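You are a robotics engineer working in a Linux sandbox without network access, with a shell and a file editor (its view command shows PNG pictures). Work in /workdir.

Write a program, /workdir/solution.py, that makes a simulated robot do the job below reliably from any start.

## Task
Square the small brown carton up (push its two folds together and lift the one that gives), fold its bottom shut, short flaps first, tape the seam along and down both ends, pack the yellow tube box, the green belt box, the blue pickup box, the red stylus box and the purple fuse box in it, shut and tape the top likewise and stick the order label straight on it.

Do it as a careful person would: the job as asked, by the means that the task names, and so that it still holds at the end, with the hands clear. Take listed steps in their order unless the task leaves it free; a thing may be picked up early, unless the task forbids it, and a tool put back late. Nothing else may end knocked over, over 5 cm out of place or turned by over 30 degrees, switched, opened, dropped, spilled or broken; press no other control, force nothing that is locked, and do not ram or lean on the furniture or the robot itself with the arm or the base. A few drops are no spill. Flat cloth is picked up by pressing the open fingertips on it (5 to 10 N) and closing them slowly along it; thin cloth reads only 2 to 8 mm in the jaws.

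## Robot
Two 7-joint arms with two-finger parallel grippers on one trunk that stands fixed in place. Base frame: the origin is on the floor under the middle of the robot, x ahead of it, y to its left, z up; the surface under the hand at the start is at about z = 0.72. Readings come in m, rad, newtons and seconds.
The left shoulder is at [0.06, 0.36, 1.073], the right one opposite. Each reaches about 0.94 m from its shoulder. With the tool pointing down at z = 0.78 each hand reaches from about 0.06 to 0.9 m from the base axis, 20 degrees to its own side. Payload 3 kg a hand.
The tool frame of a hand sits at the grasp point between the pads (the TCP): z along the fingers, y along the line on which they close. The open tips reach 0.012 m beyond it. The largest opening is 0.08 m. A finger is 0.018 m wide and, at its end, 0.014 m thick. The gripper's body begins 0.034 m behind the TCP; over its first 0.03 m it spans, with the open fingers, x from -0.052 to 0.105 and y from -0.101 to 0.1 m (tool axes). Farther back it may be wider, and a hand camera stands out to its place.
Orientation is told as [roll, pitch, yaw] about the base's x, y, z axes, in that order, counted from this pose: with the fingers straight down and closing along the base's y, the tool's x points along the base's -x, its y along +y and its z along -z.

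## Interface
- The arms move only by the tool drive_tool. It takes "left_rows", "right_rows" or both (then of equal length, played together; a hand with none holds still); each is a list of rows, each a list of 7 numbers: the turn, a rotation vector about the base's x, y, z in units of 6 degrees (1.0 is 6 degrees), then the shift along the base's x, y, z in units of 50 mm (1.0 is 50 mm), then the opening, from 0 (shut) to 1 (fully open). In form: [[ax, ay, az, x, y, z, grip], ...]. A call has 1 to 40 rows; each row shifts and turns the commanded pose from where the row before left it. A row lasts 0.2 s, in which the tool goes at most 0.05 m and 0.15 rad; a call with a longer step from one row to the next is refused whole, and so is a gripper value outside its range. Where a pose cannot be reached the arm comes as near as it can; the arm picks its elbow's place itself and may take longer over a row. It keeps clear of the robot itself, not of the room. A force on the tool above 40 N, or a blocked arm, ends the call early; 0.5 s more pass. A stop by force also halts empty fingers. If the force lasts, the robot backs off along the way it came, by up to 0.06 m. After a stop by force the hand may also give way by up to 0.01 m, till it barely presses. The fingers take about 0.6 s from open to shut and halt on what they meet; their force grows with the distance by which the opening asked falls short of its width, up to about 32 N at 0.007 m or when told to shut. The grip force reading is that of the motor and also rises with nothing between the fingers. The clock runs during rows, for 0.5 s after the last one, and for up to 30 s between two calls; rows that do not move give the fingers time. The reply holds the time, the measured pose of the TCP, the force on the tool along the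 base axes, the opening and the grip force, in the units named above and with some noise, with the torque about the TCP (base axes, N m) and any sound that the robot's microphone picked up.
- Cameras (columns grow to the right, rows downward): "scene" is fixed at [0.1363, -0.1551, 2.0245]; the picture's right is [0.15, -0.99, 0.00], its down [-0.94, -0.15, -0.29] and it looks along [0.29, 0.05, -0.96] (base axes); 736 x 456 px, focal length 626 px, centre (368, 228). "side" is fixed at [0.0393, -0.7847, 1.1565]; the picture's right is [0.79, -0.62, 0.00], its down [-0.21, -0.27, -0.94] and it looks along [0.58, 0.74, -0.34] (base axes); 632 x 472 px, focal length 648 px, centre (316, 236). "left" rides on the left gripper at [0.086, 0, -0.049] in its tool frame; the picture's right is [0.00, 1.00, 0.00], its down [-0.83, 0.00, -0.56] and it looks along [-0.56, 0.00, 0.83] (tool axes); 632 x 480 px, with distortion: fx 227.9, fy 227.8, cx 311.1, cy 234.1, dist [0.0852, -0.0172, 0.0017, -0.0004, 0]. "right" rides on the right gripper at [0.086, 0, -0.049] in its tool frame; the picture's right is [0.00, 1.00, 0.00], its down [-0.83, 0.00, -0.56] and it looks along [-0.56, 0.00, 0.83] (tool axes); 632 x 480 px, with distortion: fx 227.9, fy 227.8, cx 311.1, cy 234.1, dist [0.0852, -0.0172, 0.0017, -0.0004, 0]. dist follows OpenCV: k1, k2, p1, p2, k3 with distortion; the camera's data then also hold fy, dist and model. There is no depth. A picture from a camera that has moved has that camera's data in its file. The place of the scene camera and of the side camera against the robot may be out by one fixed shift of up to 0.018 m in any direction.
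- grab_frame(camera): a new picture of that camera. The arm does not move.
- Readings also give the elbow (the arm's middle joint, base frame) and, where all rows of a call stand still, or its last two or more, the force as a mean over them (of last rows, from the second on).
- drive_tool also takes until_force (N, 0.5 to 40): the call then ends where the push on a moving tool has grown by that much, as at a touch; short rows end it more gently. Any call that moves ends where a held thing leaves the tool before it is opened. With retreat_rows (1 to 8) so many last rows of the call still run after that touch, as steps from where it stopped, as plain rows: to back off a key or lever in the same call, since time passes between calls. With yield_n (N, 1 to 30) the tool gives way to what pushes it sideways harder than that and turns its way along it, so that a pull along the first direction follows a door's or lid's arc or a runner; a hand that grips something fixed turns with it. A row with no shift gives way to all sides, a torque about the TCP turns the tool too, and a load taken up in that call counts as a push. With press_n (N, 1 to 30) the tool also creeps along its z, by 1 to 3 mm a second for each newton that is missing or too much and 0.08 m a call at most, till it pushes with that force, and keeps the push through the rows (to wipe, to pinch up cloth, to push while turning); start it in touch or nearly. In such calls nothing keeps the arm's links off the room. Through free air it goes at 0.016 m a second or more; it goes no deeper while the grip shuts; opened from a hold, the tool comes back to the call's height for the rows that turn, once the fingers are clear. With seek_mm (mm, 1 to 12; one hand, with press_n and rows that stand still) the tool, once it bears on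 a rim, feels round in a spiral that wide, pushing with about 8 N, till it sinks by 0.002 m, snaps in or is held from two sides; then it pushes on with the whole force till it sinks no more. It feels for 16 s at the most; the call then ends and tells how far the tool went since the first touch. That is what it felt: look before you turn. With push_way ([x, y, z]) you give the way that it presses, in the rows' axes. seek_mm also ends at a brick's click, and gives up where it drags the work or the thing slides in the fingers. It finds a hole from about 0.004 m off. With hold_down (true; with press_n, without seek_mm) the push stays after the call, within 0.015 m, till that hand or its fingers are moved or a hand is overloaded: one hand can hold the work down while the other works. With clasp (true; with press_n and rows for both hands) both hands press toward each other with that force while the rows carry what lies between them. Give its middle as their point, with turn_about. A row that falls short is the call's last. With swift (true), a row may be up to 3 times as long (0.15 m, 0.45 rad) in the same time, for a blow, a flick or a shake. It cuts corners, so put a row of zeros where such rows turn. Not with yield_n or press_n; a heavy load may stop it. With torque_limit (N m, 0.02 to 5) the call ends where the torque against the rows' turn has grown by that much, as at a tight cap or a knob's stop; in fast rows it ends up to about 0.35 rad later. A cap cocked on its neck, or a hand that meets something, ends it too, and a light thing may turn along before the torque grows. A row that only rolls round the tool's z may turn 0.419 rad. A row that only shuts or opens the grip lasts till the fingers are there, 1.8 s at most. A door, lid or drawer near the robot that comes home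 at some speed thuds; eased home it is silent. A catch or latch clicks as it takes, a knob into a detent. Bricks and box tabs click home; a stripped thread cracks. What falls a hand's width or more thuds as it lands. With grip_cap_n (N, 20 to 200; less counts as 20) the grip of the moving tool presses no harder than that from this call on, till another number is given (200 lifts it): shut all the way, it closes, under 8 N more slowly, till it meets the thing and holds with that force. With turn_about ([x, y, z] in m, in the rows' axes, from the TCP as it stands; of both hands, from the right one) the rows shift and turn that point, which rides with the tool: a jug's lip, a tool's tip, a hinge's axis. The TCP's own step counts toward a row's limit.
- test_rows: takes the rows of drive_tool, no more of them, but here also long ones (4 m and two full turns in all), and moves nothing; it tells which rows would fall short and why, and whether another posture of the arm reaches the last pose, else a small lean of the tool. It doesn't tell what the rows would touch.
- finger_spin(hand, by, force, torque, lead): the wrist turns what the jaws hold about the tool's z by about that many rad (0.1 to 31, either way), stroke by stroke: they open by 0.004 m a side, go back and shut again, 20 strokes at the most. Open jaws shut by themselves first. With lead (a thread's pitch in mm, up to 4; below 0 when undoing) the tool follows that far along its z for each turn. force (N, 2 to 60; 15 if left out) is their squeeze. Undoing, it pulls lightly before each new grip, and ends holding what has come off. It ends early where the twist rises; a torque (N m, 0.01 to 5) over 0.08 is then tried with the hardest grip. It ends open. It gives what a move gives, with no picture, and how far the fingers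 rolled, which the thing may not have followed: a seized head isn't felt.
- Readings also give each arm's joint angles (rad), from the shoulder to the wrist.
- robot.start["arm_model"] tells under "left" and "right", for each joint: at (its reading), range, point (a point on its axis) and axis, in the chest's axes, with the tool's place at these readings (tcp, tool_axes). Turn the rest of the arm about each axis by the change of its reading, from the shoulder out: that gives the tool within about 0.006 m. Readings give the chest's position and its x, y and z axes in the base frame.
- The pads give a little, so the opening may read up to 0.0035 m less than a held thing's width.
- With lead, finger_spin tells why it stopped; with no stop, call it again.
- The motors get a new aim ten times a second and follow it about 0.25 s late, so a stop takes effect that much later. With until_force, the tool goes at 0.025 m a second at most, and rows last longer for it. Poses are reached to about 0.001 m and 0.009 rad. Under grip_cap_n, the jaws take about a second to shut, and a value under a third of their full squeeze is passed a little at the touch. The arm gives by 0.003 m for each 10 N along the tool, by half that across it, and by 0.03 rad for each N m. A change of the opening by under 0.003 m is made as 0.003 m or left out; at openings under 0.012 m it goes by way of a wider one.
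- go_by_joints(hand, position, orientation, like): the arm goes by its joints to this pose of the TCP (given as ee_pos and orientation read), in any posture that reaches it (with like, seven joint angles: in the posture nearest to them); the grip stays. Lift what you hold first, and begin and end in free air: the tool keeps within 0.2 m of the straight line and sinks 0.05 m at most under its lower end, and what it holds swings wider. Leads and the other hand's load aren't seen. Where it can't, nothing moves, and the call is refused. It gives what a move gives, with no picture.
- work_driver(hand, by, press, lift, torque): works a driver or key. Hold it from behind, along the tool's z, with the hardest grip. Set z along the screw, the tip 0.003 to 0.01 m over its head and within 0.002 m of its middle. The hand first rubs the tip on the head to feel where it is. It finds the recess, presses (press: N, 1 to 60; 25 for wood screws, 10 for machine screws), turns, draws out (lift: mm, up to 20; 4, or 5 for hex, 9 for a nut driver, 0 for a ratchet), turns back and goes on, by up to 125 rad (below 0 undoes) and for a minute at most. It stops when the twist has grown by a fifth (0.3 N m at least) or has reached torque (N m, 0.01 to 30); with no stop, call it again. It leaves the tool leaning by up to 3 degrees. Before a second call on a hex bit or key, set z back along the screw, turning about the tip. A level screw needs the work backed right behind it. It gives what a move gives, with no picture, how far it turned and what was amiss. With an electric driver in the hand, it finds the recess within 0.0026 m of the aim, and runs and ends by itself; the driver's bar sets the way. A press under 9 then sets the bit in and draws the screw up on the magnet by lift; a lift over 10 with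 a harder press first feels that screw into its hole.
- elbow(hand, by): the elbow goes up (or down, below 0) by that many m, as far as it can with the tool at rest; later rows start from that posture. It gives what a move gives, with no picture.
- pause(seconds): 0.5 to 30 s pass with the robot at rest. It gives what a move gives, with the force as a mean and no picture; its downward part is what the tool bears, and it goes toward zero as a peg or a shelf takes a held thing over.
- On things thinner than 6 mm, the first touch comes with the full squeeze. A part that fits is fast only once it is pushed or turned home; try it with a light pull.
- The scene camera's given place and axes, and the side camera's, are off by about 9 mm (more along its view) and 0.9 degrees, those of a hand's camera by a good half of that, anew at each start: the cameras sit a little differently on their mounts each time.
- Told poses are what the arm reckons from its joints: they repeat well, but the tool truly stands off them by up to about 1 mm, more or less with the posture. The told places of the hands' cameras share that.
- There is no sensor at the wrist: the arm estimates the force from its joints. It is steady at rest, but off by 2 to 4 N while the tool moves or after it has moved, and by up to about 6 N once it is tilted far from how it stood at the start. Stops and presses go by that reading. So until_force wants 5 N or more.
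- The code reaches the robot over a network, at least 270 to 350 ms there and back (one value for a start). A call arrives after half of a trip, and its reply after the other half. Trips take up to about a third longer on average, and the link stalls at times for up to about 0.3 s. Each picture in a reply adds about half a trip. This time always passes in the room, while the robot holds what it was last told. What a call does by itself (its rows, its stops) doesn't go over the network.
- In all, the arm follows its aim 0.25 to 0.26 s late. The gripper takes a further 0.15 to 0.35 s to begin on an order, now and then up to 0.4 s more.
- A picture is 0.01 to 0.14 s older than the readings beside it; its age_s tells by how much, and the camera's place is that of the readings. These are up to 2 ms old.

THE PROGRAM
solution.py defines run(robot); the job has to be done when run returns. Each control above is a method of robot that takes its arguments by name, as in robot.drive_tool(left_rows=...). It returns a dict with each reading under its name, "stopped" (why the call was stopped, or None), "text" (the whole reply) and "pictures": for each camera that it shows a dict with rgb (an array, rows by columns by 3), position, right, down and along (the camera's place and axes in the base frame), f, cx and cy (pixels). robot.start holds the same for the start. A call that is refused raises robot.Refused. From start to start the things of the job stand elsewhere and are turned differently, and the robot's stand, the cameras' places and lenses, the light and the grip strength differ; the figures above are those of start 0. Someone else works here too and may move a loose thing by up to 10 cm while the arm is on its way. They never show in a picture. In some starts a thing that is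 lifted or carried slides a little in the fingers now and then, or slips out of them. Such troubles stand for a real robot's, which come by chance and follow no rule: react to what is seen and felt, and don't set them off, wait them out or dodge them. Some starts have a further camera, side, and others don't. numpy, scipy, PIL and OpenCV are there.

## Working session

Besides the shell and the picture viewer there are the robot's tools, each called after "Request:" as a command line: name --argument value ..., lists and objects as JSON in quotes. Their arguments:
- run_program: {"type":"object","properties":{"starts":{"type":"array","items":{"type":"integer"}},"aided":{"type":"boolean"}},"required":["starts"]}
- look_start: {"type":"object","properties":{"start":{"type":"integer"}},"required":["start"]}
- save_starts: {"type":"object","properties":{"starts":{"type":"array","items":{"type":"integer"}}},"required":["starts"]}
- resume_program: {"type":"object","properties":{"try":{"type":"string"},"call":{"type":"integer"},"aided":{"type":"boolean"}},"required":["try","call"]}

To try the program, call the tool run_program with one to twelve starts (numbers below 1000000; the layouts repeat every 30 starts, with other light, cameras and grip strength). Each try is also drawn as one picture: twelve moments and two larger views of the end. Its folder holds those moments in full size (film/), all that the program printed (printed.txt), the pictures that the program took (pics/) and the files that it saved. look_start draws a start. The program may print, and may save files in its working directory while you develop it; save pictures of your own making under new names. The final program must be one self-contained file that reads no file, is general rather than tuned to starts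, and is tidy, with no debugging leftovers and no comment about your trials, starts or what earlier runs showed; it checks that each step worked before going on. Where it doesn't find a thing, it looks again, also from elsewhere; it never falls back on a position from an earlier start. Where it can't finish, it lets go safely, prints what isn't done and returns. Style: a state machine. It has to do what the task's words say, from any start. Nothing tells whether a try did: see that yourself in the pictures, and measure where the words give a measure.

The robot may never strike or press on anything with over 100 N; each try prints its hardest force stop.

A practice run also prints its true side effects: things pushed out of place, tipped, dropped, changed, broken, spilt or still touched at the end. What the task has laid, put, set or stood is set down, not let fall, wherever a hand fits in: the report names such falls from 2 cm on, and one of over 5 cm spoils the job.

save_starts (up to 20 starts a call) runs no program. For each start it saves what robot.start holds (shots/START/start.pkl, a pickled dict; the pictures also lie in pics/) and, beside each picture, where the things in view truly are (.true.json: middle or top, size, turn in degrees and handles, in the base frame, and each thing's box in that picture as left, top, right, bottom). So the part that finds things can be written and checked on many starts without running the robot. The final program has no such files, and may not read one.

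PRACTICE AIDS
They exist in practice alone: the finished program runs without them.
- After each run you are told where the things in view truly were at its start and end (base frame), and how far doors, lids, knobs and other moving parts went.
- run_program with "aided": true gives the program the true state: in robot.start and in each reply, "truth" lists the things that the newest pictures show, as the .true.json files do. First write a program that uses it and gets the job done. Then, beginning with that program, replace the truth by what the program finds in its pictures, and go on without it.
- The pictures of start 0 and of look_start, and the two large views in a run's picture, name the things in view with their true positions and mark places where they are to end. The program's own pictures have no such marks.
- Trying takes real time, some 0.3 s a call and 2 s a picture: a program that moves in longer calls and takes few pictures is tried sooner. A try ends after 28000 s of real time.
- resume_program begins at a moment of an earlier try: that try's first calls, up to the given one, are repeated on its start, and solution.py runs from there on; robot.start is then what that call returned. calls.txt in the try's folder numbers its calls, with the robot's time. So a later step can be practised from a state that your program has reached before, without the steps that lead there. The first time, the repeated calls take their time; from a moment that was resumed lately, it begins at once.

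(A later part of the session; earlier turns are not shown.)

```bash
cd /workdir; ls; wc -l src/*.py dev/*.py tools/*; cat src/00_head.py src/10_arms.py
```

```text
__pycache__
build.sh
dev
k
pics
runs
shots
solution.py
src
start0
tools
v
    91 src/00_head.py
   195 src/10_arms.py
   108 src/20_things.py
     5 src/30_eyes.py
   111 src/40_grasps.py
   193 src/50_paths.py
   568 src/60_job.py
    67 dev/bk.py
    39 dev/body.py
    32 dev/cam.py
    91 dev/h_log.py
    19 dev/h_opt.py
    71 dev/h_rehearse.py
     2 dev/h_resume.py
    31 dev/h_t1.py
    49 dev/h_truth.py
    47 dev/kin.py
   391 dev/lib.py
  1271 dev/prog.py
     8 dev/resume.py
     7 dev/truth.py
    18 dev/wdet.py
    87 dev/wsearch.py
    20 dev/wshow.py
    11 tools/f.py
    17 tools/m.py
    14 tools/mont.py
     2 tools/p.sh
     2 tools/s.sh
    16 tools/tab.py
  3583 total
"""Erect, pack, tape and label a small carton with two arms.

The job is a state machine. After each action both hand cameras look at the carton, a model of it
is fitted to the pictures, and what is seen decides the next state. Lengths are in metres, angles
in degrees, and places in the robot's base frame unless told otherwise.
"""
import itertools
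import math
from collections import Counter
from dataclasses import dataclass, replace

import cv2
import numpy as np
from scipy.spatial.transform import Rotation

HANDS = ("left", "right")
X, Y, Z = np.eye(3)
TABLE_TOP, BOARD_TOP = 0.72, 0.73


# ------------------------------------------------------------------------------------ geometry

def vec(*values):
    return np.array(values, float)


def unit(v):
    return v / np.linalg.norm(v)


def sincos(angle):
    return math.sin(math.radians(angle)), math.cos(math.radians(angle))


def azimuth(angle):
    """The level unit vector at this angle from the base's x axis."""
    s, c = sincos(angle)
    return vec(c, s, 0)


def bearing(v):
    """The angle of a vector about the vertical."""
    return math.degrees(math.atan2(v[1], v[0]))


def wrap(angle, period=360):
    return (angle + period / 2) % period - period / 2


def turn(rotvec):
    """The matrix of a rotation vector in radians."""
    return cv2.Rodrigues(np.asarray(rotvec, float))[0]


def rot(axis, angle):
    return turn(unit(axis) * math.radians(angle))


def rotvec(R):
    return Rotation.from_matrix(R).as_rotvec()


def frame(z, x):
    """Right-handed axes with this z, and with x as near as can be to the one given."""
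    z = unit(z)
    x = unit(x - z * (x @ z))
    return np.column_stack([x, np.cross(z, x), z])


CORNERS = np.array(list(itertools.product((-1, 1), repeat=3)), float)


@dataclass
class Block:
    """A cuboid, or just a frame: middle, axes (as columns) and edge lengths."""
    p: np.ndarray
    R: np.ndarray
    size: np.ndarray = None

    def point(self, x, y, z):
        return self.p + self.R @ vec(x, y, z)

    def corners(self):
        return self.p + (CORNERS * self.size / 2) @ self.R.T

    def distance(self, points):
        """Distance of each point from the surface, negative inside."""
        d = np.abs((points - self.p) @ self.R) - self.size / 2
        return np.linalg.norm(np.maximum(d, 0), axis=-1) + np.minimum(d.max(axis=-1), 0)


# ---------------------------------------------------------------------------------------- arms

OPEN, SHUT = 0.08, 0.0
FAST, SLOW, GENTLE = 0.24, 0.1, 0.02    # tool speeds in m/s
FINGER_TIP = 0.012                      # beyond the grasp point
FINGER_EDGE = 0.009                     # half a finger's width
ROW_TIME, ROW_TURN, ROWS_PER_CALL = 0.2, 0.145, 40
PLAIN_POSTURE = [0.0, 0.0, 0.0, 2.2, 0.0, 0.9, 0.0]
ELBOW_AHEAD = [1.2, 0.6, 0.2, 2.1, -1.6, 1.3, 0.8]      # for the left hand pointing forward


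class Trouble(Exception):
    """A step did not go as it should."""


class OutOfReach(Trouble):
    """An arm could not follow its path."""


@dataclass
class Pose:
    """An aim for one hand, the speed to it, and the time to stay there."""
    p: np.ndarray
    R: np.ndarray
    opening: float = None
    speed: float = FAST
    wait: float = 0.0

    def __add__(self, shift):
        return replace(self, p=self.p + shift)

    def __sub__(self, shift):
        return replace(self, p=self.p - shift)

    def but(self, **changes):
        return replace(self, **changes)

    def back(self, distance):
        """The pose drawn back along the fingers."""
        return self - self.R[:, 2] * distance

    def at_height(self, z):
        return self + Z * (z - self.p[2])


def tip(point, R, opening=None, x=0.0, y=0.0, **how):
    """The pose that puts the spot (x, y) of the fingertips' plane on a point."""
    return Pose(point - R @ vec(x, y, FINGER_TIP), R, opening, **how)


def downward(camera_side, lean=0):
    """Axes of a hand that points down and leans toward the side on which its camera is."""
    s, c = sincos(lean)
    return frame(-Z * c - camera_side * s, camera_side)


def heading(hand, R):
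    """The turn of a hand about the vertical, counted the way its wrist can go."""
    middle = -60 if hand == "left" else 60
    return middle + wrap(bearing(-R[:, 0]) - middle)


class Arms:
    """Drives the hands through lists of poses and keeps the latest readings."""

    def __init__(self, robot):
        self.robot = robot
        self.reading = dict(robot.start)
        self.aim = {}
        self.heard = ""         # the sounds during the last move
        for hand in HANDS:
            squeezing = self.reading[hand + "_grasp_force"] > 5
            self.aim[hand] = self.pose(hand).but(opening=SHUT if squeezing else self.width(hand))

    def pose(self, hand):
        R = Rotation.from_euler("xyz", self.reading[hand + "_orientation"]).as_matrix()
        return Pose(vec(*self.reading[hand + "_ee_pos"]), R @ downward(-X))

    def width(self, hand):
        return self.reading[hand + "_gripper_width"]

    def force(self, hand):
        return vec(*self.reading[hand + "_wrist_force"])

    def settle(self, *hands):
        """Count the next rows from the measured pose; only for hands that touch nothing."""
        for hand in hands:
            self.aim[hand] = self.pose(hand).but(opening=self.aim[hand].opening)

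    def move(self, left=None, right=None, **options):
        """Play the paths side by side; None in a path keeps that hand where it is.

        Returns True if a touch asked for by until_force ended the move.
        """
        paths = {hand: path for hand, path in zip(HANDS, (left, right)) if path}
        rows, goal = self._rows(paths)
        self.heard = ""
        for first in range(0, len(rows[next(iter(paths))]), ROWS_PER_CALL):
            last = first + ROWS_PER_CALL
            part = {hand + "_rows": rows[hand][first:last] for hand in paths}
            reply = self._call(self.robot.drive_tool, **part, **options)
            missed = "out of reach" in reply["text"] and any(
                np.linalg.norm(self.aim[hand].p + np.sum(rows[hand][:last], axis=0)[3:6] * 0.05
                               - self.pose(hand).p) > 0.008 for hand in paths)
            if reply["stopped"] or missed:
                for hand in paths:
                    squeezing = self.reading[hand + "_grasp_force"] > 5
                    self.aim[hand].opening = SHUT if squeezing else self.width(hand)
                self.settle(*paths)
                if "until_force" in options and "as was asked" in str(reply["stopped"]):
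                    return True
                raise Trouble(reply["stopped"]) if reply["stopped"] else OutOfReach(
                    "a pose was out of reach")
        self.aim.update(goal)
        return False

    def travel(self, left=None, right=None):
        """Take empty hands through free air, and leave their arms in a plain posture."""
        poses = {hand: pose for hand, pose in zip(HANDS, (left, right)) if pose}
        try:
            self.move(**{hand: [pose] for hand, pose in poses.items()})
        except OutOfReach:
            pass
        for hand, pose in poses.items():
            joints = self.reading[hand + "_joint angles"]
            wound = abs(joints[2]) > 1.6 or abs(joints[4]) > 1.8 or joints[5] < 0.1
            if wound or np.linalg.norm(self.pose(hand).p - pose.p) > 0.01:
                self.unwind(hand, pose)
        self.settle(*poses)

    def reaches(self, hand, path):
        """Whether the hand can follow a path from where it is."""
        rows = self._rows({hand: path})[0][hand][:ROWS_PER_CALL]
        try:
            return "every row is in reach" in self.robot.test_rows(**{hand + "_rows": rows})["text"]
        except self.robot.Refused:
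            return False

    def unwind(self, hand, pose, like=PLAIN_POSTURE):
        """Go through free air to a pose, with the joints as near as can be to given angles."""
        angles = Rotation.from_matrix(pose.R @ downward(-X).T).as_euler("xyz")
        self._call(self.robot.go_by_joints, hand=hand, position=pose.p.tolist(),
                   orientation=angles.tolist(), like=like)
        self.settle(hand)

    def _call(self, control, **arguments):
        try:
            reply = control(**arguments)
        except self.robot.Refused as refusal:
            raise Trouble(f"a move was refused: {refusal}") from refusal
        self.reading.update(reply)
        self.heard += "".join(line for line in reply["text"].splitlines() if line.startswith("heard"))
        return reply

    def _rows(self, paths):
        """The rows for some paths, and the aims at which they end."""
        now = {hand: self.aim[hand] for hand in paths}
        rows = {hand: [] for hand in paths}
        for goals in itertools.zip_longest(*paths.values()):
            legs = {hand: Leg(hand, now[hand], goal or now[hand].but(wait=0))
                    for hand, goal in zip(paths, goals)}
            count = max(leg.count for leg in legs.values())
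            still = round(max(leg.goal.wait for leg in legs.values()) / ROW_TIME)
            for hand, leg in legs.items():
                rows[hand] += leg.rows(count, still)
                now[hand] = leg.goal.but(speed=FAST, wait=0)
        return rows, now


class Leg:
    """The straight way of one hand from a pose to the next."""

    def __init__(self, hand, start, goal):
        self.start = start
        self.goal = goal if goal.opening is not None else goal.but(opening=start.opening)
        self.shift = goal.p - start.p
        self.swing = np.zeros(3)
        if max(start.R[2, 2], goal.R[2, 2]) < -0.7:
            swing = heading(hand, goal.R) - heading(hand, start.R)
            if abs(swing) > 120:        # the shortest turn may be one that the wrist cannot make
                self.swing = Z * math.radians(swing)
        self.rest = rotvec(turn(-self.swing) @ goal.R @ start.R.T)
        angle = np.linalg.norm(self.swing + self.rest)
        self.count = max(1, math.ceil(np.linalg.norm(self.shift) / (goal.speed * ROW_TIME) - 1e-6),
                         math.ceil(angle / ROW_TURN))

    def rows(self, count, still):
        grip = float(np.clip(self.goal.opening / OPEN, 0, 1))
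        turned = [turn(self.swing * f) @ turn(self.rest * f) for f in np.linspace(0, 1, count + 1)]
        shift = (self.shift / count / 0.05).tolist()
        rows = [(np.degrees(rotvec(b @ a.T)) / 6).round(9).tolist() + shift + [grip]
                for a, b in zip(turned, turned[1:])]
        return rows + [[0.0] * 6 + [grip]] * still
```

```bash
cd /workdir; cat src/20_things.py src/30_eyes.py src/40_grasps.py src/50_paths.py
```

```text
# -------------------------------------------------------------------------------------- things

LENGTH, WIDTH, HEIGHT = 0.2, 0.135, 0.086   # of the carton, between its creases
CARD, FLAP = 0.0035, 0.068
LONG_HINGE, SHORT_HINGE = 0.069, 0.102      # the flaps' hinges, from the carton's middle
SHORT_DROP = 0.004                          # the short flaps hinge lower than the long ones

# How the carton's own axes (across the seam, along it, toward the end in work) lie at yaw 0.
POSTURES = {"lying": rot(Y, -90), "inverted": np.eye(3), "on end": rot(X, -90),
            "upright": np.eye(3)}


@dataclass
class Carton:
    """The carton as last seen. Flat, it is a lying carton with a skew of nearly 90 degrees.

    The flaps are those of the end in work, in the order near, far, left, right: 0 is straight
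    up, 90 shut and -90 spread outward.
    """
    posture: str
    x: float
    y: float
    yaw: float
    skew: float = 0.0
    flaps: tuple = (0.0, 0.0, 0.0, 0.0)

    @property
    def R(self):
        return rot(Z, self.yaw) @ POSTURES[self.posture]

    @property
    def middle(self):
        above_board = {"lying": CARD + WIDTH / 2 * sincos(self.skew)[1],
                       "inverted": FLAP + HEIGHT / 2 + 0.0005,
                       "on end": LENGTH / 2 + CARD + 0.0005,
                       "upright": HEIGHT / 2 + 0.002}[self.posture]
        return vec(self.x, self.y, BOARD_TOP + above_board)

    @property
    def left(self):
        return azimuth(self.yaw + (90 if self.posture == "lying" else 0))

    @property
    def near(self):
        return np.cross(Z, self.left)

    @property
    def rim(self):
        """Height of the long flaps' hinges while the carton stands."""
        return self.middle[2] + HEIGHT / 2

    def point(self, left=0.0, near=0.0, up=0.0):
        """A point counted from the middle of the rim."""
        return vec(self.x, self.y, self.rim + up) + self.left * left + self.near * near

    def panels(self):
        """Walls and flaps, as blocks."""
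        s, c = sincos(self.skew)
        slant, middle, R = vec(c, -s, 0), self.middle, self.R
        below = 0.0 if self.posture in ("lying", "inverted") else 90.0
        blocks = []
        for k, angle in enumerate(self.flaps):
            side = 1 - 2 * (k % 2)
            if k < 2:
                crease, outward = Y * LENGTH / 2, np.cross(Z, slant)
                span, half_height = WIDTH, HEIGHT / 2 - SHORT_DROP
            else:
                crease, outward, span, half_height = slant * WIDTH / 2, X, LENGTH, HEIGHT / 2
            outward = outward * side
            wall, along = crease * side + outward * CARD / 2, np.cross(Z, outward)
            blocks.append(Block(middle + R @ wall, R @ frame(Z, along),
                                vec(span + CARD, CARD, 2 * half_height)))
            for end, bend in ((1, angle), (-1, below)):
                s, c = sincos(bend)
                way = Z * end * c - outward * s
                centre = wall + Z * end * half_height + way * FLAP / 2
                blocks.append(Block(middle + R @ centre, R @ frame(way, along),
                                    vec(span - CARD, CARD, FLAP)))
        return blocks


@dataclass
class Item:
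    """A box to pack and its place in the carton."""
    size: tuple         # along the seam, across it and upward when packed
    near: float         # its middle, along the seam
    left: float         # and across it
    base: float = 0.0   # height of the box that it lies on


ITEMS = {
    "yellow tube box": Item((0.085, 0.034, 0.034), -0.050, 0.008),
    "green belt box": Item((0.075, 0.045, 0.022), -0.050, 0.008, base=0.034),
    "blue pickup box": Item((0.048, 0.048, 0.034), 0.057, 0.004),
    "red stylus box": Item((0.030, 0.036, 0.026), 0.012, -0.012),
    "purple fuse box": Item((0.055, 0.030, 0.022), 0.057, 0.004, base=0.034),
}
BOARD_SIZE = vec(0.33, 0.78, BOARD_TOP - TABLE_TOP)


def furniture(board):
    """The fixed things that a hand has to keep off, given the frame of the board's top."""
    return [Block(board.point(0, 0, -0.005), board.R, BOARD_SIZE),
            Block(board.point(0.2, 0, -0.03), board.R, vec(0.84, 1.3, 0.04)),            # table
            Block(board.point(0.101, -0.208, 0.0375), board.R, vec(0.118, 0.12, 0.075)),  # feeder
            Block(board.point(0.275, 0, 0.121), board.R @ rot(Y, 35), vec(0.012, 0.42, 0.32))]


class Eyes:
    def __init__(self, robot):
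        self.robot = robot


# -------------------------------------------------------------------------------------- grasps

LEFT_SHOULDER = vec(0.06, 0.36, 1.073)
SPARE_OPENING = 0.018


def surface_points(middle, size, spacing=0.012):
    """Points all over a block that lies along the axes."""
    grids = [np.linspace(-s / 2, s / 2, max(2, int(s / spacing) + 1)) for s in size]
    points = np.array(list(itertools.product(*grids)))
    return points[np.isclose(np.abs(points), np.divide(size, 2)).any(axis=1)] + middle


HAND_POINTS = np.vstack([
    surface_points((0, 0, -0.05), (0.042, 0.204, 0.032)),
    surface_points((0, 0, -0.1), (0.06, 0.204, 0.068), 0.02),
    surface_points((-0.041, 0, -0.062), (0.022, 0.04, 0.048)),
    surface_points((0.093, 0, -0.06), (0.036, 0.036, 0.036)),
    surface_points((0, 0, -0.2), (0.1, 0.1, 0.14), 0.03)])
FINGER_POINTS = np.vstack([surface_points((0, 0.007, 0), (0.018, 0.014, 0.024), 0.007),
                           surface_points((0, 0.0135, -0.023), (0.018, 0.027, 0.022), 0.009)])


def clearance(pose, obstacles):
    """How far the hand stays from the obstacles, at a pose and on its way there and away."""
    finger = FINGER_POINTS + Y * pose.opening / 2
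    points = np.vstack([HAND_POINTS, finger, finger * vec(1, -1, 1)]) @ pose.R.T
    places = (pose, pose.back(0.025), pose.back(0.06), pose + Z * 0.03)
    points = np.vstack([points + place.p for place in places])
    return min(block.distance(points).min() for block in obstacles)


def stretch(pose):
    """How far from the shoulder the left wrist has to be for a pose."""
    wrist = pose.back(0.207).p - LEFT_SHOULDER
    along = wrist @ pose.R[:, 2]
    return math.hypot(along, np.linalg.norm(wrist - along * pose.R[:, 2]) - 0.088)


def effort(pose, obstacles):
    """How awkward a pose is for the left hand, or None if it cannot be taken."""
    if max(stretch(pose), stretch(pose + Z * 0.1)) > 0.705:
        return None
    twist = abs(heading("left", pose.R) + 60 - bearing(pose.p - LEFT_SHOULDER))
    room = clearance(pose, obstacles)
    if twist > 150 or room < 0.002:
        return None
    return twist / 180 + max(0, stretch(pose) - 0.66) * 20 + max(0, 0.008 - room) * 200


def topside(box):
    """The same box with its axes renamed so that z points upward."""
    up = int(np.argmax(np.abs(box.R[2])))
    order = [(up + 1) % 3, (up + 2) % 3, up]
    flip = np.sign(box.R[2, up])
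    return Block(box.p, box.R[:, order] * vec(flip, 1, flip), box.size[order])


@dataclass
class Grip:
    """A way to hold a box, told in the box's own axes so that it holds wherever the box is."""
    quarter_turns: int
    depth: float
    offset: float = 0.0     # of the fingers from the box's middle, toward the camera
    pitch: float = 0.0
    roll: float = 0.0

    def width(self, box):
        return box.size[1 - self.quarter_turns % 2]

    def pose(self, box):
        R = box.R @ downward(azimuth(90 * self.quarter_turns))
        point = box.point(0, 0, box.size[2] / 2 - self.depth) + R[:, 0] * self.offset
        R = R @ rot(Y, self.pitch) @ rot(X, self.roll)
        return tip(point, R, self.width(box) + SPARE_OPENING)


def packing_reach(item):
    """Where along the seam the hand goes for an item, clear of both standing short flaps."""
    return math.copysign(np.clip(abs(item.near), 0.017, 0.043), item.near)


def packing_grips(box, item):
    """The grips with which a box can go straight into its place."""
    if abs(box.size[2] - item.size[2]) > 0.002:
        return []
    depth = 0.012 if item.base else 0.007 + (item.size[2] - 0.026) / 2
    offset = abs(item.near) - abs(packing_reach(item))
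    grips = [Grip(k, depth, offset) for k in range(4)]
    return [grip for grip in grips if abs(grip.width(box) - item.size[1]) < 0.002]


def moving_grips(box):
    """All grips with which a box can be put somewhere else."""
    grips = []
    for k, pitch, roll in itertools.product(range(4), (0, -18, 18, -35, 35), (0, -10, 10, -20, 20)):
        grip = Grip(k, 0.0, 0.0, pitch, roll)
        grip.depth = (0.008 if roll else 0.012) + grip.width(box) / 2 * abs(sincos(roll)[0])
        if grip.width(box) < OPEN - SPARE_OPENING:
            grips.append(grip)
    return grips


def ranked(grips, box, obstacles):
    """The grips that the left hand can take, the easiest first."""
    costs = [(effort(grip.pose(box), obstacles), grip) for grip in grips]
    costs = [(cost + abs(grip.pitch) / 40 + abs(grip.roll) / 12, grip)
             for cost, grip in costs if cost is not None]
    return [grip for _, grip in sorted(costs, key=lambda pair: pair[0])]


# --------------------------------------------------------------------------------------- paths

def lookout(carton, side, distance=0.15):
    """The pose from which the hand on one side (1 left, -1 right) sees the whole carton."""
    point = carton.point(side * distance)
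    point[2] = max(0.98, 2 * carton.middle[2] - BOARD_TOP + (0.135 if carton.posture == "inverted"
                                                             else 0.2))
    return Pose(point, downward(carton.left * side, 20 + (distance - 0.15) * 60), OPEN)


def carried(pose, start, end, R=np.eye(3), **how):
    """The pose of a hand that has taken a point of what it holds elsewhere and turned it by R."""
    return Pose(end + R @ (pose.p - start), R @ pose.R, **how)


def squaring_paths(carton):
    """Both hands push the folds together, the right one lifts its fold and bends it past square.

    Card springs back, so the fold is held well beyond the square for a while.
    """
    Q, begin = rot(Z, carton.yaw), max(2.0, 90 - carton.skew)
    fold = vec(carton.x, carton.y, BOARD_TOP) - Q @ Y * (LENGTH + WIDTH * sincos(begin)[1]) / 2

    def squeeze(angle):
        return np.interp(angle, [5, 10, 20, 40, 70], [0.0105, 0.007, 0.004, 0.002, 0.001])

    def pusher(angle, push):
        lean, z = np.clip(angle - 16, 0, 42), np.interp(angle, [20, 50], [0.0025, 0.0035])
        s, c = sincos(lean)
        heel = min(2 * FINGER_EDGE, (0.0065 - z) / max(s, 1e-6)) * c
        y = LENGTH + WIDTH * sincos(angle)[1] + heel - push
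        return tip(fold + Q @ vec(0, y, z), Q @ downward(-Y, -lean), SHUT, x=-FINGER_EDGE)

    def pad(y, z, roll):
        R = Q @ rot(X, roll) @ downward(-X)
        return tip(fold + Q @ vec(-0.015, y, CARD + z), R, OPEN, y=-OPEN / 2)

    def lifter(angle, push):
        y = push - np.interp(angle, [2, 70], [0, 0.002])
        return pad(y, WIDTH * sincos(angle)[0] - 0.0017, 12)

    def bender(angle, up):
        s, c = sincos(angle)
        return pad(WIDTH * (sincos(max(73, begin + 3))[1] - c), WIDTH * s + up, 3)

    left, right = ([pose + Z * 0.1, pose + Z * 0.012, pose.but(speed=0.02)]
                   for pose in (pusher(begin, -0.005), lifter(begin, -0.005)))
    for angle in [begin] + [a for a in (5, 8, 12, 16, 20, 25, 30, 40, 50, 60, 70) if a > begin]:
        speed = GENTLE if angle == begin else 0.03
        left.append(pusher(angle, squeeze(angle)).but(speed=speed, wait=0.4 * (angle == begin)))
        right.append(lifter(angle, squeeze(angle)).but(speed=speed))
    last, first = left[-1].but(wait=0, speed=FAST), max(76, begin + 6)
    left += [last + Q @ vec(0, y, z) for y, z in ((0.005, 0), (0.014, 0.01), (0.03, 0.04),
                                                  (0.06, 0.09), (0.08, 0.16))]
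    right += [bender(first, -0.005).but(speed=0.015, wait=0.4),
              bender(first + 4, -0.0055).but(speed=GENTLE), bender(92, -0.006).but(speed=0.06)]
    right += [bender(angle, up).but(speed=SLOW)
              for angle, up in ((102, -0.005), (112, -0.004), (124, -0.003))]
    right += [bender(133, -0.002).but(speed=GENTLE, wait=4.0)]
    right += [bender(angle, up).but(speed=SLOW) for angle, up in (
        (125, 0.002), (110, 0.004), (100, 0.008), (90, 0.02), (85, 0.05))]
    return left, right


def short_flap_path(carton, side, end, peak, hold):
    """Fingertips drag a short flap (end 1 near, -1 far) inward by its edge and on past level."""
    along = azimuth(carton.yaw - carton.skew) * side
    inward = -end * side * np.cross(Z, along)
    hinge = carton.point(0, end * SHORT_HINGE, -SHORT_DROP) + along * 0.03
    begin = carton.flaps[(1 - end) // 2]

    def at(reach, up, **how):
        return tip(hinge + inward * reach + Z * up, downward(along, -12), SHUT, **how)

    def arc(angle, **how):
        s, c = sincos(angle)
        if angle > 90:
            return at(0.048 * s + 0.014, 0.048 * c + 0.002, **how)
        press = np.interp(angle, [40, 70], [0.003, 0])
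        return at(FLAP * s - 0.006, FLAP * c + 0.002 - press, **how)

    path = [arc(begin) + Z * 0.04, arc(begin) + Z * 0.011, arc(begin, speed=GENTLE)]
    path += [arc(angle, speed=0.09) for angle in range(-15, 106, 15) if begin + 5 < angle < peak]
    return path + [arc(peak, speed=0.09, wait=hold), arc(100, speed=SLOW), arc(90, speed=SLOW),
                   at(0.058, 0.03, speed=0.15), at(0.058, 0.105)]


def long_flap_push(carton, side, angle, near, radius=0.056, gap=0.0, speed=SLOW):
    """The pose in which a hand leans on the outside of a long flap that stands at this angle."""
    outward, (s, c) = carton.left * side, sincos(angle)
    lean = np.interp(angle, [0, 45], [35, 42])
    way, normal, R = Z * c - outward * s, outward * c + Z * s, downward(outward, lean)
    hinge = carton.point(side * LONG_HINGE, near)
    if angle < -lean:       # the flap's edge rests on the side of the fingers
        if side < 0:        # turned, so that the low camera keeps off the label feeder
            R = rot(Z, np.interp(angle, [-70, -36], [min(0, 82 - carton.yaw), 0])) @ R
        point = hinge + way * FLAP + normal * 0.002 + outward * gap + R[:, 2] * (FLAP - radius)
        leading = -0.014 * np.sign(round(R[:, 1] @ outward, 3))
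        return tip(point, R, SHUT, x=-FINGER_EDGE, y=leading, speed=speed)
    edge = -FINGER_EDGE if angle < 90 - lean else FINGER_EDGE
    return tip(hinge + way * radius + normal * (0.002 + gap), R, 0.028, x=edge, speed=speed)


def sweeping_path(carton, side, end, near):
    """A hand comes in behind a long flap and sweeps it up to an angle; near(angle) tells where."""
    begin = max(-100, carton.flaps[2 + (1 - side) // 2] - 22)
    start = long_flap_push(carton, side, begin, near(begin), gap=0.012 if begin < -50 else 0.004)
    angles = [a for a in (-100, -85, -70, -55, -36, -20, 0, 20, 40) if begin <= a < end] + [end]
    return ([(start + carton.left * side * 0.03 + Z * 0.1).but(speed=FAST),
             (start + carton.left * side * 0.015 + Z * 0.04).but(speed=0.15), start.but(speed=0.08)]
            + [long_flap_push(carton, side, angle, near(angle)) for angle in angles])


def long_flap_drag(carton, side, angle, down=0.0, speed=0.07):
    """Fingertips on the edge of a long flap: dragging it so does not topple an empty carton."""
    s, c = sincos(angle)
    inward = -carton.left * side
    down += np.interp(angle, [0, 20, 45, 70], [0.0055, 0.005, 0.003, 0])
    hinge = carton.point(side * LONG_HINGE, 0.075 if side > 0 else -0.045, -down)
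    if side > 0:
        point = hinge + inward * 0.069 * s + Z * (0.069 * c + 0.002 * s)
        return tip(point, downward(carton.near, 10), SHUT, x=FINGER_EDGE, speed=speed)
    R = downward(-inward, np.interp(angle, [0, 45], [22, 42]))
    if angle < 48:
        return tip(hinge + 0.069 * (inward * s + Z * c), R, SHUT, x=-0.002, speed=speed)
    point = hinge + 0.058 * (inward * s + Z * c) + 0.002 * (Z * s - inward * c)
    return tip(point, R, SHUT, x=FINGER_EDGE, speed=speed)


def dragging_path(carton, side, end):
    """A hand comes down on the edge of a long flap and drags it inward to an angle."""
    begin = min(45, carton.flaps[2 + (1 - side) // 2])
    start = long_flap_drag(carton, side, begin, speed=GENTLE)
    return ([(start + carton.left * side * 0.03 + Z * 0.06).but(speed=FAST),
             (start + Z * 0.03).but(speed=0.15), (start + Z * 0.014).but(speed=0.08),
             start.but(wait=0.2)]
            + [long_flap_drag(carton, side, angle) for angle in (8, 15, 30, 45, 60, 75, 90)
               if begin < angle <= end])


def seam_pin(carton, angle, up=0.0, **how):
    """The left hand with one finger on the left long flap; at 90 degrees it pins both flaps."""
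    s, c = sincos(angle)
    opening = np.interp(angle, [0, 60], [OPEN, 0.048])
    point = carton.point(LONG_HINGE - 0.045 * s + 0.002 * c - opening / 2, 0.078,
                         0.045 * c + 0.002 * s + up)
    return tip(point, downward(carton.near, 10), opening, x=FINGER_EDGE, **how)


def spreading_path(carton, side):
    """A hand reaches into the carton and bends a long flap far outward, so that it stays level."""
    outward = carton.left * side

    def at(angle, gap=0.0, up=0.0, **how):
        s, c = sincos(angle)
        lean = np.interp(angle, [10, 70], [25, 10])
        radius = np.interp(angle, [0, 45], [0.053, 0.045])
        point = (carton.point(side * LONG_HINGE, 0.02, up) + radius * (outward * s + Z * c)
                 + (0.002 + gap) * (Z * s - outward * c))
        edge = FINGER_EDGE if angle < 90 + lean else -FINGER_EDGE
        return tip(point, downward(outward, lean), SHUT, x=edge, **how)

    begin = min(0, -carton.flaps[2 + (1 - side) // 2])
    return ([at(0, -0.06, 0.1), at(begin, 0.016, 0.05), at(begin, 0.016, speed=SLOW)]
            + [at(angle, speed=0.09) for angle in (begin, 15, 30, 45, 60, 80, 99, 101, 120, 135)]
            + [at(147, speed=0.09, wait=4.0), at(120, speed=0.15), at(101, speed=0.15),
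               at(99, 0.01, speed=0.15), at(99, 0.04, speed=0.15), at(99, 0.04, 0.1)])


ROLLER = vec(0.179, 0.0345, 0.015)      # the axle of the gun's roller, in the tool's axes


def gun_lifting(grasp):
    """The hand raises the gun's handle while the board bears its head, till it hangs steeply.

    Lifted level, the gun would swivel between the pads.
    """
    path = []
    for angle in (4, 10, 18, 27, 36, 45):
        s, c = sincos(angle)
        path.append(Pose(grasp.p + Z * (0.187 * s + 0.044 * (c - 1)), grasp.R @ rot(Y, -angle),
                         speed=SLOW))
    return path


def gun_pose(carton, near, up, slope, speed=0.05, wait=0.0):
    """The right hand with the gun's roller at a place over the seam and its handle at a slope."""
    s, c = sincos(slope)
    R = frame(carton.left, -(carton.near * c + Z * s))
    R = rot(Z, -carton.skew * np.interp(up, [-0.01, 0.005], [1, 0])) @ R   # flat on the end walls
    return Pose(carton.point(0, near, up + 0.002) - R @ ROLLER, R, None, speed, wait)
```

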